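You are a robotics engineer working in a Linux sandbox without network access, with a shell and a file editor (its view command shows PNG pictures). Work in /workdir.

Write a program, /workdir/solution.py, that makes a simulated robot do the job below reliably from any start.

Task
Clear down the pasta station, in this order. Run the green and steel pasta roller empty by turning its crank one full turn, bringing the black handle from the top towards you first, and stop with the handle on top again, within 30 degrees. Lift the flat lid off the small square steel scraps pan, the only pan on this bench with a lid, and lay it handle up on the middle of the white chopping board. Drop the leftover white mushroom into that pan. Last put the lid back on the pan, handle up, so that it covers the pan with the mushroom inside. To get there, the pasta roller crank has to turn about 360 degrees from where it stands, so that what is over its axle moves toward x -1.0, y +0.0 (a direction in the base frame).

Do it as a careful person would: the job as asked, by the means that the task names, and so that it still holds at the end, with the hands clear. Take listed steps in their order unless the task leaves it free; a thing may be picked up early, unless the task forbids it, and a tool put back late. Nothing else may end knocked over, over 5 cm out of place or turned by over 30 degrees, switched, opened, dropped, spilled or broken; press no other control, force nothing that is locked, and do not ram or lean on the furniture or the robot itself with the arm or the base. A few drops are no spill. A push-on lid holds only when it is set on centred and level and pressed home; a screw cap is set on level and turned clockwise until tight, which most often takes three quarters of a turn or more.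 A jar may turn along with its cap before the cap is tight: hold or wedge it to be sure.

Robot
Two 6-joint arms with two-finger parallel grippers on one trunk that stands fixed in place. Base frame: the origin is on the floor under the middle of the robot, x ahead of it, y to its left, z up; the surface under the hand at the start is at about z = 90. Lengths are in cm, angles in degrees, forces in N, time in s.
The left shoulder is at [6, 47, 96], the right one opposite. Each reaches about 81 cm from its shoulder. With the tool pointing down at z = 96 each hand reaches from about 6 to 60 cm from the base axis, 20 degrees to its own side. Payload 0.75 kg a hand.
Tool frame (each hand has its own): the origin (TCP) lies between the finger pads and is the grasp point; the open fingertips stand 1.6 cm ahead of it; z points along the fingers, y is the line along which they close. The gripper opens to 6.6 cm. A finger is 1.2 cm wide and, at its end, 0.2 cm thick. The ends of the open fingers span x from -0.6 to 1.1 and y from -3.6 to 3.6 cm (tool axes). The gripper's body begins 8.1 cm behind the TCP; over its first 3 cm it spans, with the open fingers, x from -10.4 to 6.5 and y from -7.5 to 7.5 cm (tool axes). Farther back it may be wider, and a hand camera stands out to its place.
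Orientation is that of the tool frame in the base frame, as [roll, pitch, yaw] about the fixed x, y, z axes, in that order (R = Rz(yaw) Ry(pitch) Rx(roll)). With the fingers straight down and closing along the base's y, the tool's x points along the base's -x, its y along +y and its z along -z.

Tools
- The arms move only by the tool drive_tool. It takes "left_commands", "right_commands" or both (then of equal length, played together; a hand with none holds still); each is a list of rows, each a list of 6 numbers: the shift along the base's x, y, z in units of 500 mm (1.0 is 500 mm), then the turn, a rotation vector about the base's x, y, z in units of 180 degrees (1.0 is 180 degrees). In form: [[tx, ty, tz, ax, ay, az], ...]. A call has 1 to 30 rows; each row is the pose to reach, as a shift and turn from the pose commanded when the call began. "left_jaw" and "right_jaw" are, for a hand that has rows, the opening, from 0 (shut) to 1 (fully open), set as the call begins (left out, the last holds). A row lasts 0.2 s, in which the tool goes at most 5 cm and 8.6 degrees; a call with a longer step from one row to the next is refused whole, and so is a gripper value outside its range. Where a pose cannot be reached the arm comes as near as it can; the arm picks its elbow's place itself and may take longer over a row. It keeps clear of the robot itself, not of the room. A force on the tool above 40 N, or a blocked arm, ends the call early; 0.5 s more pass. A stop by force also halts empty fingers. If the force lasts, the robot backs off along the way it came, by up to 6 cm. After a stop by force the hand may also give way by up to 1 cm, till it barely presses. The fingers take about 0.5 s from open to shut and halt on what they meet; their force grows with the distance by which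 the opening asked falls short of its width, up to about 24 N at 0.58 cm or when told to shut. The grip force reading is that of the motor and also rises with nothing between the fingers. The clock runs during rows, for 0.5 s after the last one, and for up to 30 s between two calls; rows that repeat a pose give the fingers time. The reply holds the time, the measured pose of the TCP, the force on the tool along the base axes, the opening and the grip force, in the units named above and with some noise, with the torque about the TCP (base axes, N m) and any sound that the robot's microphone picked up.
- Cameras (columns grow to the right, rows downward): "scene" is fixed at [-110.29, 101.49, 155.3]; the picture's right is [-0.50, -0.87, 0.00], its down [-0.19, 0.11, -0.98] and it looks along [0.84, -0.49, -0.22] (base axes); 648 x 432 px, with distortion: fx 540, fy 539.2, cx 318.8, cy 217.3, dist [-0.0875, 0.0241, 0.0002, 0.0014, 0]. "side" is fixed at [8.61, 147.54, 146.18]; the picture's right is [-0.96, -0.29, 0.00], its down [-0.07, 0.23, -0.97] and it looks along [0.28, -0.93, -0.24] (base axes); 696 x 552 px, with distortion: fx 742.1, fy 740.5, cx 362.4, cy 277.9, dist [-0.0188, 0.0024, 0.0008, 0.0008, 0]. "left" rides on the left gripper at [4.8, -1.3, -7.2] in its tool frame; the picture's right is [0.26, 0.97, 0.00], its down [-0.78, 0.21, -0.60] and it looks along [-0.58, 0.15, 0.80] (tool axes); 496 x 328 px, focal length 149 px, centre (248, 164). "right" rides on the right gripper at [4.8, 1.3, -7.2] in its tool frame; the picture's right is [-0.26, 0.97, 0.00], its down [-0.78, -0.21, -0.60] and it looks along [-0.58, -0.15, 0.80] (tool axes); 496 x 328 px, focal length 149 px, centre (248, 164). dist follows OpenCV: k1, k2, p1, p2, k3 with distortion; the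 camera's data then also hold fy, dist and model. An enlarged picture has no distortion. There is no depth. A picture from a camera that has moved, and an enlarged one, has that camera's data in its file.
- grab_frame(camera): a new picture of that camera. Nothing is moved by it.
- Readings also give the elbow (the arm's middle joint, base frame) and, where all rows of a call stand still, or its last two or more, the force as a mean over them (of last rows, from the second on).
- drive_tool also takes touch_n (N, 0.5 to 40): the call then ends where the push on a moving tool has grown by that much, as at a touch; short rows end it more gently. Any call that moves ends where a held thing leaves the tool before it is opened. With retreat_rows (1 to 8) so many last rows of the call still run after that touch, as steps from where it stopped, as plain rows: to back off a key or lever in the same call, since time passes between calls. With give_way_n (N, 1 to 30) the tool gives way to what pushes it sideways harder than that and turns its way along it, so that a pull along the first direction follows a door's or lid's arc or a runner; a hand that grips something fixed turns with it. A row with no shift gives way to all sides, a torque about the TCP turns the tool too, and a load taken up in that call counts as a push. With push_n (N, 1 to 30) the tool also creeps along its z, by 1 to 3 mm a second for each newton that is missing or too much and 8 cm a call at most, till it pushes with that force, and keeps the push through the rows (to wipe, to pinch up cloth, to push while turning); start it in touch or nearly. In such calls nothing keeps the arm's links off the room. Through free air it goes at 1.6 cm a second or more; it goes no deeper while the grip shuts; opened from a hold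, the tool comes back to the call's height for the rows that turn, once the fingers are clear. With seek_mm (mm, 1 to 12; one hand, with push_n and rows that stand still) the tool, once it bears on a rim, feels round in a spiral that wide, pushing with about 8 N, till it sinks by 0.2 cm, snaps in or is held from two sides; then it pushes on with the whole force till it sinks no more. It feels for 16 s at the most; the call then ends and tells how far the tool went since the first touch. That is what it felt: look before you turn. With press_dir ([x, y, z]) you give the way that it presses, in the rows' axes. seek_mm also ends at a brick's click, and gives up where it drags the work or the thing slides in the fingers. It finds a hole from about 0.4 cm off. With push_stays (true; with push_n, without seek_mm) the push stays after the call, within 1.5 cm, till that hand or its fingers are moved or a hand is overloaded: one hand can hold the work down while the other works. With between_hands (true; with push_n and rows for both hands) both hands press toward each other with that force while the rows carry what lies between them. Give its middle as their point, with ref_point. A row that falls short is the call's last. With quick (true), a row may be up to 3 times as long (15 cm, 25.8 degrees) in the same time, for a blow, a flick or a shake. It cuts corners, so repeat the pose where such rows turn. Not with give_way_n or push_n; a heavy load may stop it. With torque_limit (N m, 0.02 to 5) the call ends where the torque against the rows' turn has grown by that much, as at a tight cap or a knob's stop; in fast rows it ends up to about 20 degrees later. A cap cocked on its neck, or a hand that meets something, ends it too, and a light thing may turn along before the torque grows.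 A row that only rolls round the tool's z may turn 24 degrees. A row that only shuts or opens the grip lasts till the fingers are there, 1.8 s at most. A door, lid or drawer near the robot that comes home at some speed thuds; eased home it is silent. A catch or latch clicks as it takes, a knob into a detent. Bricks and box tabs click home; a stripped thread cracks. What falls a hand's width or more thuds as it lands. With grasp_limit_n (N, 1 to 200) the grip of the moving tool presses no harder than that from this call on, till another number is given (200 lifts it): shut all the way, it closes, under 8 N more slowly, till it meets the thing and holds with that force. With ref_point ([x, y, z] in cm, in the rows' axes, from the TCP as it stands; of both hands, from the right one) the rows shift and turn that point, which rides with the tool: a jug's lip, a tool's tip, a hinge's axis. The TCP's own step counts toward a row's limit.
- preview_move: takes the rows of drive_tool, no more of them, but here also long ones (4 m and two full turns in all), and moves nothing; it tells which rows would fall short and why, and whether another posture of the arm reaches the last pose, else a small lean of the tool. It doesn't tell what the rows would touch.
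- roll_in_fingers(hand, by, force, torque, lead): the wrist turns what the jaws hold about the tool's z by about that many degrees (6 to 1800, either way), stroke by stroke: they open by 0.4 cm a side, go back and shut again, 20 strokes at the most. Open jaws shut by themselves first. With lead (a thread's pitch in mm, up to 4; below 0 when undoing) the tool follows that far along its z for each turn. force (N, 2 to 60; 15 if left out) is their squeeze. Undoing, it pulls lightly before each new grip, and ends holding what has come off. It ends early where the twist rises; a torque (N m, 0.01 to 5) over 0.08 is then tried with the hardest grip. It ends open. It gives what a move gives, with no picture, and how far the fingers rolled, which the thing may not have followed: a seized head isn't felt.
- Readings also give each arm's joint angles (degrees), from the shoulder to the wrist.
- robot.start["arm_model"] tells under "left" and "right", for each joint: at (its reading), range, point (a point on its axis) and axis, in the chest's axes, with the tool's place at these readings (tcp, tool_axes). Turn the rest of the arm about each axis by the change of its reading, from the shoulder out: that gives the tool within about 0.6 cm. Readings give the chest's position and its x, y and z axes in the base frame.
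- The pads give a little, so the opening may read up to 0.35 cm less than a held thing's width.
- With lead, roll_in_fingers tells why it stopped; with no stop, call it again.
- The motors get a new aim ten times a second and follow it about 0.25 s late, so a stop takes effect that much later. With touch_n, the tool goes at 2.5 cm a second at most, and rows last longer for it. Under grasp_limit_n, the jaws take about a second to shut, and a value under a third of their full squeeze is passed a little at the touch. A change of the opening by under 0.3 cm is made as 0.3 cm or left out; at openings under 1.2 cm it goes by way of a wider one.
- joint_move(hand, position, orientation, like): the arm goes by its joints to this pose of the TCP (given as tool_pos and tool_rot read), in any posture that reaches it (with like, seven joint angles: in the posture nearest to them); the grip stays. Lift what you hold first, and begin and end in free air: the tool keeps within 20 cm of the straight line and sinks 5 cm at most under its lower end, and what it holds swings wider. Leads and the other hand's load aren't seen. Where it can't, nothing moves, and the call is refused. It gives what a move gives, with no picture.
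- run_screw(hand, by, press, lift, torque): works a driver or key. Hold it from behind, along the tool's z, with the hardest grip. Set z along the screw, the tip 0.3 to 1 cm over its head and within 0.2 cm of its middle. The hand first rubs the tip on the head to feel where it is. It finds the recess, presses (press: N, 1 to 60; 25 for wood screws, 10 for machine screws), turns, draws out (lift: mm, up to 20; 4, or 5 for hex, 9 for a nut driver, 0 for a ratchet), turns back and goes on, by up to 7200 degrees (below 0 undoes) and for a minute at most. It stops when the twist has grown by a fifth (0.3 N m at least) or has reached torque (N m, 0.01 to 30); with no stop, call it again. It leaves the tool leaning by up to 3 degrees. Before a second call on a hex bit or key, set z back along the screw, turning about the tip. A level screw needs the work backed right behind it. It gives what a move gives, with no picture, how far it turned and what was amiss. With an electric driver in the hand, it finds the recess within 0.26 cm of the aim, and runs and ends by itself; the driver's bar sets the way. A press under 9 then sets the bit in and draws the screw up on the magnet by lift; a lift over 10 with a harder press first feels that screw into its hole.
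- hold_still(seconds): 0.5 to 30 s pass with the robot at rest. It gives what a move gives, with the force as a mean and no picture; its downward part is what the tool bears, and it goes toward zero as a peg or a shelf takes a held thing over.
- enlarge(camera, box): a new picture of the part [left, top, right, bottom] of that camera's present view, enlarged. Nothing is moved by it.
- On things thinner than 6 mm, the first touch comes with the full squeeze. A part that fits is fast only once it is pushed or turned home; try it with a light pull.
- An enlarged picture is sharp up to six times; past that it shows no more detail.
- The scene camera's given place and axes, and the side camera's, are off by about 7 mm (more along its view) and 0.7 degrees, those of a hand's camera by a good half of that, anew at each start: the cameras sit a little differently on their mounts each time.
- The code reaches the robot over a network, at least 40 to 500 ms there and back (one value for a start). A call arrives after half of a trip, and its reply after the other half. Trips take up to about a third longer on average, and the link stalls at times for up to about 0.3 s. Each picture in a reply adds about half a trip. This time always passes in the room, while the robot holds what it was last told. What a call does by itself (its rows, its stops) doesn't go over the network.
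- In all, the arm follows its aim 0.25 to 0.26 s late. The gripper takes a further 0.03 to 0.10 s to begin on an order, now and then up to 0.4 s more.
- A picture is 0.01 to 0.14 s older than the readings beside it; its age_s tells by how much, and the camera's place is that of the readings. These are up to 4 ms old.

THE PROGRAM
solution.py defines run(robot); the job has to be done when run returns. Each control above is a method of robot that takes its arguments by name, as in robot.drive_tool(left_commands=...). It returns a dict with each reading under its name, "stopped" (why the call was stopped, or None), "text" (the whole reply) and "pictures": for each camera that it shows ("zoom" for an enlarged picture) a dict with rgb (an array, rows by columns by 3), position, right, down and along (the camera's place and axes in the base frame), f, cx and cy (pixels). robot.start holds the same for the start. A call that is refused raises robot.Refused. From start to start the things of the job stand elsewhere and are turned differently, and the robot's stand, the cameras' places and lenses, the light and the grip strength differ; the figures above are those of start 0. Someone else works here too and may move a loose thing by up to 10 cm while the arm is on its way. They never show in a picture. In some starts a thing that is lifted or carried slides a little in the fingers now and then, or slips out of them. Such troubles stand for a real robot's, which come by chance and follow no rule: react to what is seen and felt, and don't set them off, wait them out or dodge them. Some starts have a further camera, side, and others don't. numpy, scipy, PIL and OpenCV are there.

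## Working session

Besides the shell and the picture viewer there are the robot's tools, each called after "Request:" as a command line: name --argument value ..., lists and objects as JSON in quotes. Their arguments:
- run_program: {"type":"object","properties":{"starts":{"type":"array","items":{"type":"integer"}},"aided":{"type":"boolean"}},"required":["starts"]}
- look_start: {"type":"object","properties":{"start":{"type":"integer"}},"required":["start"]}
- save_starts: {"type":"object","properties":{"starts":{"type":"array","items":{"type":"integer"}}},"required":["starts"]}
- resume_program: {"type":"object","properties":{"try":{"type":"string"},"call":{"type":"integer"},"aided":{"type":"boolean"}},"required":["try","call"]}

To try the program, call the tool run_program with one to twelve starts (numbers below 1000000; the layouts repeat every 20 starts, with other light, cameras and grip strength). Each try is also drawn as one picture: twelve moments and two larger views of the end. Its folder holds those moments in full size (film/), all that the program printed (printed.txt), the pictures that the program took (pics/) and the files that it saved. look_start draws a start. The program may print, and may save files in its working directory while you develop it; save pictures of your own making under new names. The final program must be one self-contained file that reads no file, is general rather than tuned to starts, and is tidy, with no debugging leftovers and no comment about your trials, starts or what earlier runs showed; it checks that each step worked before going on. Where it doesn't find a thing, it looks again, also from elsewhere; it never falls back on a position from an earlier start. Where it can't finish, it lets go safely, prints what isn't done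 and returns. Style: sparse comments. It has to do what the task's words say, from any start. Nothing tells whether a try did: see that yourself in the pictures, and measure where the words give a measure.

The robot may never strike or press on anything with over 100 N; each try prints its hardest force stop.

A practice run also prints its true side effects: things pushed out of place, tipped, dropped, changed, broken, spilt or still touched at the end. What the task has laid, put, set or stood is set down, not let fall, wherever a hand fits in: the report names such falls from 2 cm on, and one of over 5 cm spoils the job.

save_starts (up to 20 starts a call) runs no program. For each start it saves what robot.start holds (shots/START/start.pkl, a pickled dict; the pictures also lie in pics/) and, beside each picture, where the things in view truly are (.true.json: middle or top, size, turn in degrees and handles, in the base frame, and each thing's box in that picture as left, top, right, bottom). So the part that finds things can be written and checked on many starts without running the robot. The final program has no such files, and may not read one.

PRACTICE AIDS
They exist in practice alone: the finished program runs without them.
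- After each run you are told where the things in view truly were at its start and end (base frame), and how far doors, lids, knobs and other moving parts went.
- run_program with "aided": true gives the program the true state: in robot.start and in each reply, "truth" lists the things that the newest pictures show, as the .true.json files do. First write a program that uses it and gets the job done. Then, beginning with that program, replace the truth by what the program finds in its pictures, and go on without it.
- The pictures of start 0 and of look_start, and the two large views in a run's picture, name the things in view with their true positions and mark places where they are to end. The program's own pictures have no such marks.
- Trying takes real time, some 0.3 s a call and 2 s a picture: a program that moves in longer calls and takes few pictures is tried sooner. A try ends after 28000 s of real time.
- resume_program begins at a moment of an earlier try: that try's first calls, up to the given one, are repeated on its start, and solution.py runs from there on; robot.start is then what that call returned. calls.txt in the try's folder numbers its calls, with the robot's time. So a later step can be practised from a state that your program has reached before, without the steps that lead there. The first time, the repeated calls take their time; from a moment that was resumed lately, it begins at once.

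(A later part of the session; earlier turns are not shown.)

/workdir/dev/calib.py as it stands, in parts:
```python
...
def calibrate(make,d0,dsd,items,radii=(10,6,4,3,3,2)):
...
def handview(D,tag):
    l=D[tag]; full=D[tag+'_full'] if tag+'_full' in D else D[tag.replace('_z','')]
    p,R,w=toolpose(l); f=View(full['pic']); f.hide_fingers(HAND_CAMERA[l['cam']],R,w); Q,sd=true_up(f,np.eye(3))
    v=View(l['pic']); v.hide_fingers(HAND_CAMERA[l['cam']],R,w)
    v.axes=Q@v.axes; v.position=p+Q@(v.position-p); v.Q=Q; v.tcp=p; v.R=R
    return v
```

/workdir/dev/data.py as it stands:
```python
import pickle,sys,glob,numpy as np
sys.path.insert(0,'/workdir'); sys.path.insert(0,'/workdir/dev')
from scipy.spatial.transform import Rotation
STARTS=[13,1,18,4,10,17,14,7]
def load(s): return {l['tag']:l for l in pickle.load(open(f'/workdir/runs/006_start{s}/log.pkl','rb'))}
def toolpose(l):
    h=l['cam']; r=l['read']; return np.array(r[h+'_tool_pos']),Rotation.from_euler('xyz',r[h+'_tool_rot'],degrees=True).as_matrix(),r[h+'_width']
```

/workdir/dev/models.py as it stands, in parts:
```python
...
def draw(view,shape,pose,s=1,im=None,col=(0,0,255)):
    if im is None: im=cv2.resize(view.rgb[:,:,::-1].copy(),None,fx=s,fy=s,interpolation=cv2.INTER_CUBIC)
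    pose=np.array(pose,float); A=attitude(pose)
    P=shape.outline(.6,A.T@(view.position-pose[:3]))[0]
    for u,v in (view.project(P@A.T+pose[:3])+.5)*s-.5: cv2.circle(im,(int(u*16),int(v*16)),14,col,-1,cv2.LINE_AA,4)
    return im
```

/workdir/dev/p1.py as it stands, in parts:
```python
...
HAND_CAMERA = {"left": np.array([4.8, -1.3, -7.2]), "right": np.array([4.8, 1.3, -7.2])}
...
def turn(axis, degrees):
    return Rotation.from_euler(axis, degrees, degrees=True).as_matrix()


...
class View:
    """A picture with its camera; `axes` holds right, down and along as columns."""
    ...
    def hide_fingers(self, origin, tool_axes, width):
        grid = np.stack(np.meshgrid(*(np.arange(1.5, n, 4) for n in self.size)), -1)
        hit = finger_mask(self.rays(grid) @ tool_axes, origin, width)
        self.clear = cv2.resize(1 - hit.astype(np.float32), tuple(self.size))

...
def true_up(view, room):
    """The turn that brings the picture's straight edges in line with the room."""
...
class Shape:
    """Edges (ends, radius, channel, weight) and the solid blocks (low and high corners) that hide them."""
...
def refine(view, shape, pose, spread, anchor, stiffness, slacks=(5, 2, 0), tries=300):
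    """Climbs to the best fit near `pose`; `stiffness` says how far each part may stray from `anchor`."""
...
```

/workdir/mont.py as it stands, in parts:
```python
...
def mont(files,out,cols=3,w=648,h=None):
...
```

View /workdir/my/a.png

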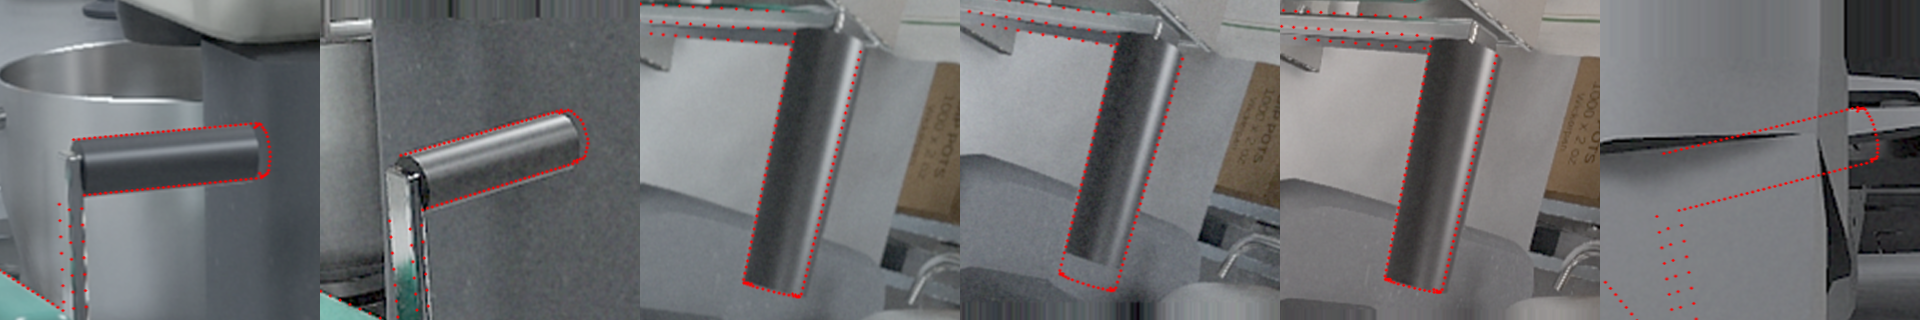

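```bash
cd /workdir
cat > dev/t5.py <<'E'
from calib import *
def axes(side,q):
    q=np.array(q,float); sg=-1 if side=='left' else 1
    R=turn('z',sg*q[0]); a=[np.array([0,0,1.]),R[:,1]]
    R=R@turn('y',q[1]+q[3]-90); a.append(R[:,0])
    R=R@turn('x',sg*q[4]); a.append(R[:,1])
    R=R@turn('y',q[5]); a.append(R[:,0]); R=R@turn('x',sg*q[6])
    return np.array(a).T,R@np.array([[0,0,1],[0,1,0],[-1,0,0.]])
LID=lid([8.7,8,2.4,2.45,.35])
out={}
for s in STARTS:
    D=load(s); A=[];E=[];tags=[]
    for tag,l in D.items():
        if l['cam']=='left' and l['pic']['f']<150:
            v=View(l['pic']); p,R,w=toolpose(l); v.hide_fingers(HAND_CAMERA['left'],R,w)
            Q,sd=true_up(v,np.eye(3)); a,Rf=axes('left',l['read']['left_joint angles'])
            assert np.abs(Rf-R).max()<.03,(Rf,R)
            A.append(a);E.append(np.degrees(Rotation.from_matrix(Q).as_rotvec()));tags.append(tag)
    A=np.vstack(A);E=np.concatenate(E); x=np.linalg.solve(A.T@A+np.eye(5)*.02,A.T@E)
    print(s,np.round(x,1),'res rms',np.round((E-A@x).std(),2),'max',np.round(np.abs(E-A@x).max(),1),'raw',np.round(np.sqrt((E**2).mean()),1))
    o=[]
    for tag in('v1_z','v2_z','l20','l12','l5','v5_z'):
        v=handview(D,tag); p0=np.r_[D[tag]['truth']['sixth-size lid']['centre'][:2],96.8,0,0,0]
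        p,q,seen=refine(v,LID,p0,[.7,.7,.7,.5,.5,.5],p0,[.7,.7,.7,1,.7,.7],slacks=(8,4,2,0)); o.append(f'{tag} {np.round(p-p0,1)[:3]} {q:.2f}')
    print('    ',' '.join(o))
E
python3 dev/t5.py
```

```text
13 [-1.2  0.6  4.  -1.7 -1.2] res rms 0.31 max 0.7 raw 2.2
     v1_z [ 0.3  0.6 -0.2] 0.63 v2_z [ 0.4  0.4 -0.6] 0.71 l20 [ 0.5  0.5 -0.7] 0.53 l12 [ 0.6  0.7 -0.6] 0.58 l5 [ 0.5  0.7 -0.5] 0.57 v5_z [0.6 0.3 0.5] 0.84
1 [-0.   0.2  0.6  0.3  1. ] res rms 0.28 max 0.8 raw 0.8
     v1_z [-0.2  0.4 -0.1] 0.58 v2_z [-0.1  0.4 -0.2] 0.64 l20 [-0.   0.  -0.3] 0.60 l12 [-0.3  0.2 -0.1] 0.58 l5 [-0.1  0.2 -0.2] 0.52 v5_z [ 1.   0.2 -0.5] 0.80
18 [-0.   0.1 -0.2 -3.  -2.8] res rms 0.35 max 1.3 raw 2.4
     v1_z [1.1 1.  0. ] 0.59 v2_z [1.1 0.9 0.6] 0.59 l20 [ 1.1  0.7 -0.9] 0.57 l12 [ 1.   1.  -0.6] 0.53 l5 [ 0.8  0.8 -0.4] 0.49 v5_z [ 0.6 -0.5 -0.1] 0.83
4 [-1.2  0.7  3.5 -2.5  3.3] res rms 0.26 max 0.6 raw 3.6
     v1_z [ 0.2  0.9 -0.5] 0.61 v2_z [ 0.4  0.4 -0.5] 0.64 l20 [ 0.7  0.5 -0.8] 0.54 l12 [ 0.6  0.6 -0.8] 0.61 l5 [ 0.6  0.7 -0.6] 0.59 v5_z [ 0.2 -0.2 -0.1] 0.08
10 [-0.8  0.2  1.3  0.6 -3.1] res rms 0.38 max 0.9 raw 1.5
     v1_z [ 0.1 -0.2 -0.1] 0.56 v2_z [ 0.5  0.1 -0.5] 0.65 l20 [ 0.5 -0.2 -0.6] 0.56 l12 [ 0.3  0.  -0.7] 0.58 l5 [ 0.6 -0.2 -0.4] 0.54 v5_z [0.5 0.6 0.1] 0.78
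17 [-0.9 -0.1  3.1  0.7  0.3] res rms 0.22 max 0.4 raw 1.8
     v1_z [-0.5 -0.2 -0.2] 0.61 v2_z [-0.2 -0.   0. ] 0.65 l20 [-0.1  0.1 -0.5] 0.60 l12 [-0.1  0.3 -0.3] 0.59 l5 [ 0.   0.3 -0.2] 0.61 v5_z [-0.2  0.4  0.1] 0.81
14 [-1.3 -0.3  4.6  1.8  2. ] res rms 0.3 max 0.9 raw 3.1
     v1_z [-0.4 -0.1 -0.6] 0.62 v2_z [-0.2 -0.1 -0.3] 0.73 l20 [ 0.2 -0.9 -0.2] 0.63 l12 [ 0.3  0.3 -0.4] 0.66 l5 [ 0.1  0.3 -0.3] 0.62 v5_z [ 0.  -1.  -0.8] 0.76
7 [ 0.1  0.1 -1.3  0.1 -1.8] res rms 0.22 max 0.5 raw 1.4
     v1_z [0.2 0.7 0.3] 0.57 v2_z [0.2 0.8 0.2] 0.64 l20 [0.1 0.6 0.1] 0.65 l12 [-0.2  0.5  0.4] 0.61 l5 [-0.2  0.4  0.5] 0.59 v5_z [ 1.1 -0.4 -0.3] 0.79
```

```bash
cd /workdir
cat > dev/t6.py <<'E'
from calib import *
def fingers(d):
    edges=[]
    for s,(xa,xb,yo,yi,xa2,yo2,xb2,yi2) in ((1,d[:8]),(-1,d[:8])):
        a,b=(xa,s*(3.3+yo),1.6),(xb,s*(3.3+yi),1.6)
        edges+=[(a,(xa2,s*(3.3+yo2),-1.5),0,brightness,3),(b,(xb2,s*(3.3+yi2),-2.5),0,brightness,3),((xa,s*(3.3+yi),1.6),b,0,brightness,6),(a,(xa,s*(3.3+yi),1.6),0,brightness,12)]
    return Shape(edges)
def toolview(pic,R,hand):
    v=View(pic); v.axes=R.T@v.axes; v.position=HAND_CAMERA[hand].copy(); return v
d0=np.array([.6,-.6,.25,0,1.7,1.4,-2.0,.3])
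items=[]
for s in STARTS:
    D=load(s)
    for tag in('l5_full','v2','b14_full','v5'):
        l=D[tag]; p,R,w=toolpose(l); v=toolview(l['pic'],R,l['cam']); sd=[.3,.3,.3,.3,.3,.3]
        p,q,seen=refine(v,fingers(d0),np.zeros(6),sd,np.zeros(6),np.array(sd),slacks=(4,2,0)); v.cache={k:m for k,m in v.cache.items() if k[1]==0}
        items.append((v,p,np.zeros(6),sd))
d,poses=calibrate(fingers,d0,[.2,.2,.1,.1,.5,.5,.5,.5],items,radii=(6,4,3,2,2))
for i in range(0,len(poses),4): print(STARTS[i//4],*[np.round(p[:3],2) for p in poses[i:i+4]])
mont([draw(items[i][0],fingers(d),poses[i],3)[270:750,360:1140] for i in (0,3,9,14)],'my/a.png',4,490)
items=[]
for s in STARTS:
    D=load(s)
    for tag in('scene_pan','side_pan','l12','l5','v5_z'):
        l=D[tag]; fixed=tag[0]=='s'; v=View(l['pic']) if fixed else handview(D,tag)
        p0=np.r_[l['truth']['sixth-size lid']['centre'][:2],96.8,0,0,0]; sd=[1.5,1.5,1.5,.7,.7,.7] if fixed else [.7,.7,.7,.5,.5,.5]
        p,q,seen=refine(v,lid([8.7,8,2.4,2.45,.35]),p0,sd,p0,np.array(sd),slacks=(16,8,4,2,0) if fixed else (8,4,2,0)); v.cache={k:m for k,m in v.cache.items() if k[1]==0}
        if q>.5: items.append((v,p,p0,sd))
calibrate(lid,np.array([8.7,8,2.4,2.45,.35]),[.01,.1,.3,.3,.1],items,radii=(4,3,2))
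E
python3 dev/t6.py
```

```text
6 [ 0.75 -0.24  0.15 -0.09  1.8   0.7  -1.68  0.29] rms 0.57
4 [ 0.77 -0.19  0.18 -0.1   1.63  1.09 -1.6   0.28] rms 0.31
3 [ 0.78 -0.17  0.19 -0.1   1.48  1.42 -1.57  0.28] rms 0.22
2 [ 0.78 -0.17  0.19 -0.09  1.43  1.52 -1.56  0.28] rms 0.2
2 [ 0.78 -0.17  0.19 -0.09  1.42  1.5  -1.55  0.28] rms 0.2
13 [-0.04 -0.02  0.05] [0.32 0.09 0.13] [-0.09  0.17 -0.02] [-0.11  0.17 -0.02]
1 [0.5  0.2  0.07] [ 0.52  0.2  -0.01] [-0.27  0.02  0.04] [-0.27  0.02  0.07]
18 [-0.04  0.04  0.25] [-0.01  0.06  0.11] [ 0.04 -0.02  0.17] [-0.24  0.06 -0.03]
4 [ 0.47 -0.02 -0.17] [-0.05 -0.27  0.2 ] [-0.29  0.28 -0.45] [-0.32  0.26 -0.38]
10 [ 0.23 -0.06  0.16] [ 0.12 -0.11  0.4 ] [-0.18  0.18  0.12] [-0.17  0.2   0.1 ]
17 [ 0.06  0.18 -0.03] [ 0.05  0.19 -0.02] [ 0.14  0.12 -0.12] [ 0.13  0.12 -0.14]
14 [-0.09  0.19  0.08] [-0.07  0.19  0.04] [ 0.55 -0.26  0.04] [ 0.34 -0.37 -0.18]
7 [ 0.41  0.24 -0.14] [0.28 0.16 0.15] [-0.26 -0.44  0.14] [-0.24 -0.42  0.  ]
4 [8.7  8.   2.46 2.39 0.35] rms 0.34
3 [8.7  8.   2.47 2.36 0.36] rms 0.28
2 [8.7  8.   2.48 2.35 0.37] rms 0.25
```

View /workdir/my/a.png

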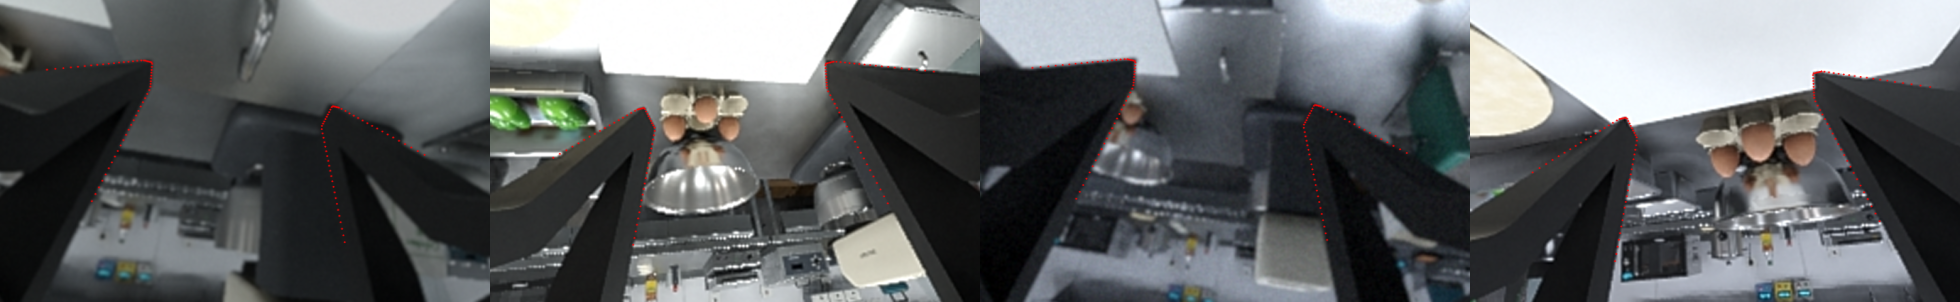

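```bash
cd /workdir && ls . dev runs && cat dev/p1.py
```

```text
.:
dev
mont.py
my
pics
runs
shots
solution.py
start0
tools_truth.py

dev:
calib.py
data.py
e1.py
e2.py
e3.py
e4.py
lib0.py
models.py
p1.py
showlog.py
t1.py
t2.py
t3.py
t4.py
t5.py
t6.py
vis.py

runs:
002_start2
003_start2
004_start2
005_start9
006_start1
006_start10
006_start13
006_start14
006_start17
006_start18
006_start4
006_start7
import cv2
import numpy as np
from scipy.spatial.transform import Rotation

BENCH = 90.0
UP = np.array([0.0, 0.0, 1.0])
HAND_CAMERA = {"left": np.array([4.8, -1.3, -7.2]), "right": np.array([4.8, 1.3, -7.2])}
BINS = 12


def turn(axis, degrees):
    return Rotation.from_euler(axis, degrees, degrees=True).as_matrix()


def unit(v):
    return v / (np.linalg.norm(v, axis=-1, keepdims=True) + 1e-9)


def finger_mask(rays, origin, width):
    """Which rays (tool axes) from the hand's camera meet a finger."""
    hit = np.zeros(rays.shape[:-1], bool)
    for reach in np.arange(1.0, 12.0, 0.25):
        x, y, z = np.moveaxis(origin + reach * rays, -1, 0)
        half = np.interp(z, [-4.7, 1.9], [2.8, 0.75])
        inner, outer = np.interp(z, [-4.7, 1.9], [0.3, -0.25]), np.interp(z, [-4.7, 1.9], [2.7, 0.45])
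        side = np.abs(y) - width / 2
        hit |= (z < 1.9) & (np.abs(x) < half) & (side > inner) & (side < outer)
    return hit


class View:
    """A picture with its camera; `axes` holds right, down and along as columns."""

    def __init__(self, picture):
        self.rgb = picture["rgb"]
        self.f, self.centre = picture["f"], np.array([picture["cx"], picture["cy"]]) - 0.5
        self.position = np.array(picture["position"], float)
        self.axes = np.column_stack([picture[k] for k in ("right", "down", "along")])
        self.size = np.array(self.rgb.shape[1::-1])
        if "dist" in picture:
            lens = np.array([[self.f, 0, self.centre[0]], [0, self.f, self.centre[1]], [0, 0, 1]])
            self.rgb = cv2.undistort(self.rgb, lens, np.array(picture["dist"], float))
        self.clear = np.ones(self.rgb.shape[:2], np.float32)
        self.cache = {}

    def hide_fingers(self, origin, tool_axes, width):
        grid = np.stack(np.meshgrid(*(np.arange(1.5, n, 4) for n in self.size)), -1)
        hit = finger_mask(self.rays(grid) @ tool_axes, origin, width)
        self.clear = cv2.resize(1 - hit.astype(np.float32), tuple(self.size))

    def rays(self, pixels):
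        xy = (np.asarray(pixels, float) - self.centre) / self.f
        return unit(np.concatenate([xy, np.ones_like(xy[..., :1])], -1) @ self.axes.T)

    def project(self, points):
        local = (points - self.position) @ self.axes
        pixels = self.centre + self.f * local[..., :2] / np.maximum(local[..., 2:], 1e-3)
        return np.clip(pixels, -9999, 9999)

    def edges(self, channel, slack):
        """How much each pixel looks like an edge in each direction, to within `slack` pixels."""
        if (channel, slack) not in self.cache:
            if slack:
                disc = cv2.getStructuringElement(cv2.MORPH_ELLIPSE, (2 * slack + 1,) * 2)
                maps = [cv2.GaussianBlur(cv2.dilate(m, disc), (0, 0), 0.5 + slack / 2)
                        for m in np.split(self.edges(channel, 0), BINS)]
                maps = [m * self.clear + 0.3 * (1 - self.clear) for m in maps]
            else:
                maps = edge_maps(channel(self.rgb.astype(np.float32)))
                maps = [m * self.clear + 0.15 * (1 - self.clear) for m in maps]
            self.cache[channel, slack] = np.vstack(maps)
        return self.cache[channel, slack]

    def sees(self, pixels):
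        u, v = np.moveaxis(np.clip(pixels, 0, self.size - 1).astype(int), -1, 0)
        return ((pixels > 2) & (pixels < self.size - 3)).all(-1) & (self.clear[v, u] > 0.5)

    def lines(self):
        """The straight edges: their planes' normals, their middles' rays and their angles' spreads."""
        gray = (255 * (self.rgb.mean(2) / 255) ** 0.7).astype(np.uint8)
        gray = cv2.resize(gray, None, fx=2, fy=2, interpolation=cv2.INTER_CUBIC)
        found = cv2.createLineSegmentDetector(scale=0.6, quant=1.0).detect(gray)[0]
        ends = np.zeros((0, 2, 2)) if found is None else found.reshape(-1, 2, 2) / 2 - 0.25
        length = np.linalg.norm(ends[:, 0] - ends[:, 1], axis=1)
        u, v = np.clip(ends.mean(1), 0, self.size - 1).astype(int).T
        keep = (length > 12) & (self.clear[v, u] > 0.5)
        a, b = self.rays(ends[keep, 0]), self.rays(ends[keep, 1])
        return unit(np.cross(a, b)), unit(a + b), 0.004 + 0.45 / length[keep]


def misfit(lines, directions):
    normal, middle, _ = lines
    return normal @ directions / np.sqrt(1.02 - (middle @ directions) ** 2)


def line_support(lines, directions, slack):
    spread = lines[2]
    off = np.abs(misfit(lines, directions)).min(-1) / np.hypot(spread, slack)
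    return (np.exp(-0.5 * off ** 2) / spread).sum(-1)


def room_axes(view):
    yaws = np.arange(-45, 45, 0.1)
    frames = turn("z", yaws[:, None])
    return frames[np.argmax(line_support(view.lines(), frames, 0.008))]


def true_up(view, room):
    """The turn that brings the picture's straight edges in line with the room."""
    lines = view.lines()
    steps = np.radians(np.arange(-9, 9.1, 1.5))
    tries = np.stack(np.meshgrid(steps, steps, steps), -1).reshape(-1, 3)
    support = line_support(lines, Rotation.from_rotvec(tries).as_matrix() @ room, 0.015)
    guess = tries[np.argmax(support * (1 - 4 * (tries ** 2).sum(1)))]
    normal, middle, spread = lines
    for slack in np.geomspace(0.015, 0.002, 10):
        directions = Rotation.from_rotvec(guess).as_matrix() @ room
        offs = misfit(lines, directions)
        nearest = np.abs(offs).argmin(1)
        off, along = offs[np.arange(len(offs)), nearest], directions.T[nearest]
        slope = np.cross(along, normal) / np.sqrt(1.02 - (middle * along).sum(1) ** 2)[:, None]
        weight = np.exp(-0.25 * off ** 2 / (spread ** 2 + slack ** 2)) / spread ** 2
        firmness = slope.T @ (weight[:, None] * slope) + np.eye(3) / 0.05 ** 2
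        guess = guess - np.linalg.solve(firmness, slope.T @ (weight * off) + guess / 0.05 ** 2)
    return Rotation.from_rotvec(-guess).as_matrix(), np.degrees(np.linalg.eigvalsh(firmness)[0] ** -0.5)


def brightness(rgb):
    return 16 * np.sqrt(rgb.mean(2) + 10)


def greenness(rgb):
    red, green, blue = np.moveaxis(cv2.GaussianBlur(rgb, (0, 0), 0.8), -1, 0)
    return 100 * np.clip(((green + blue) / 2 - red) / (green + 20), 0.12, 0.35) * (green > 0.9 * blue)


def edge_maps(image):
    x, y = np.meshgrid(np.arange(-9, 10), np.arange(-9, 10))
    steps = []
    for angle in np.arange(BINS) * np.pi / BINS:
        along, across = x * np.cos(angle) + y * np.sin(angle), y * np.cos(angle) - x * np.sin(angle)
        kernel = across * np.exp(-0.5 * (along / 3.5) ** 2 - 0.5 * (across / 1.1) ** 2)
        steps.append(np.abs(cv2.filter2D(image, -1, kernel / np.abs(kernel).sum(), borderType=cv2.BORDER_REPLICATE)))
    strongest = np.max(steps, 0)
    usual = cv2.GaussianBlur(strongest, (0, 0), 5) + 0.5 * np.percentile(strongest, 30) + 0.05
    return [np.tanh(np.maximum(step / usual - 0.6, 0)) for step in steps]


class Shape:
    """Edges (ends, radius, channel, weight) and the solid blocks (low and high corners) that hide them."""

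    def __init__(self, edges, blocks=()):
        self.edges, self.blocks = edges, blocks

    def outline(self, spacing, eye=None):
        """Points, tangents, channels and weights of the edges; with an eye, only those that show from it."""
        parts = []
        for a, b, radius, channel, weight in self.edges:
            a, b = np.array(a, float), np.array(b, float)
            length = np.linalg.norm(b - a)
            count = max(1, round(length * weight / spacing))
            points = a + (b - a) * (np.arange(count)[:, None] + 0.5) / count
            tangent = np.tile((b - a) / length, (count, 1))
            sides = [0]
            if radius and eye is not None:
                sides = [s * radius * unit(np.cross(tangent, points - eye)) for s in (1, -1)]
            parts += [(points + side, tangent, np.full(count, channel)) for side in sides]
        points, tangents, channels = (np.concatenate(column) for column in zip(*parts))
        keep = np.ones(len(points), bool)
        start = np.where(channels == greenness, -np.inf, 0)  # green shows no edge in front of green
        for low, high in self.blocks if eye is not None else ():
            crossing = (np.array([low, high])[:, None] - points) / (eye - points + 1e-9)
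            keep &= np.maximum(crossing.min(0).max(1), start) > crossing.max(0).min(1)
        return points[keep], tangents[keep], channels[keep]


def attitude(poses):
    return Rotation.from_euler("zxy", np.asarray(poses)[..., 3:], degrees=True).as_matrix()


def evidence(view, outline, poses, slack):
    """The edge strength at each outline point for each pose [x, y, z, yaw, roll, pitch]."""
    points, tangents, channels = outline
    axes = (view.axes.T @ attitude(poses)).astype(np.float32)
    shift = ((poses[:, :3] - view.position) @ view.axes).astype(np.float32)
    x, y, z = (axes @ points.T.astype(np.float32) + shift[:, :, None]).transpose(1, 0, 2)
    dx, dy, dz = (axes @ tangents.T.astype(np.float32)).transpose(1, 0, 2)
    z = np.maximum(z, 0.1)
    u, v = x / z * view.f + view.centre[0], y / z * view.f + view.centre[1]
    layer = np.rint(np.arctan2(dy * z - y * dz, dx * z - x * dz) * (BINS / np.pi)) % BINS
    inside = (u > 1) & (u < view.size[0] - 2) & (v > 1) & (v < view.size[1] - 2)
    u, v = u.astype(np.float32), (v + layer * view.size[1]).astype(np.float32)
    strength = np.zeros(u.shape, np.float32)
    for channel in set(channels):
        part = channels == channel
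        strength[:, part] = cv2.remap(view.edges(channel, slack), u[:, part].copy(), v[:, part].copy(),
                                      cv2.INTER_LINEAR)
    return np.where(inside, strength, 0.3 if slack else 0.15)


def refine(view, shape, pose, spread, anchor, stiffness, slacks=(5, 2, 0), tries=300):
    """Climbs to the best fit near `pose`; `stiffness` says how far each part may stray from `anchor`."""
    dice = np.random.default_rng(0)
    pose, cover = np.array(pose, float), np.diag(np.square(spread))
    for slack in slacks:
        eye = attitude(pose).T @ (view.position - pose[:3])
        outline = shape.outline(0.9 if slack else 0.45, eye)
        for _ in range(4 if slack else 9):
            poses = dice.multivariate_normal(pose, cover, tries)
            merit = evidence(view, outline, poses, slack).mean(1)
            merit -= 0.01 * np.square((poses - anchor) / stiffness).sum(1)
            best = poses[np.argsort(merit)[-tries // 8:]]
            cover = 0.3 * cover + 0.7 * (best - pose).T @ (best - pose) / len(best)
            pose = best.mean(0)
    seen = view.sees(view.project(outline[0] @ attitude(pose).T + pose[:3]))
    strength = evidence(view, outline, pose[None], 0)[0]
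    return pose, strength[seen].sum() / max(seen.sum(), 1), seen.mean()
```

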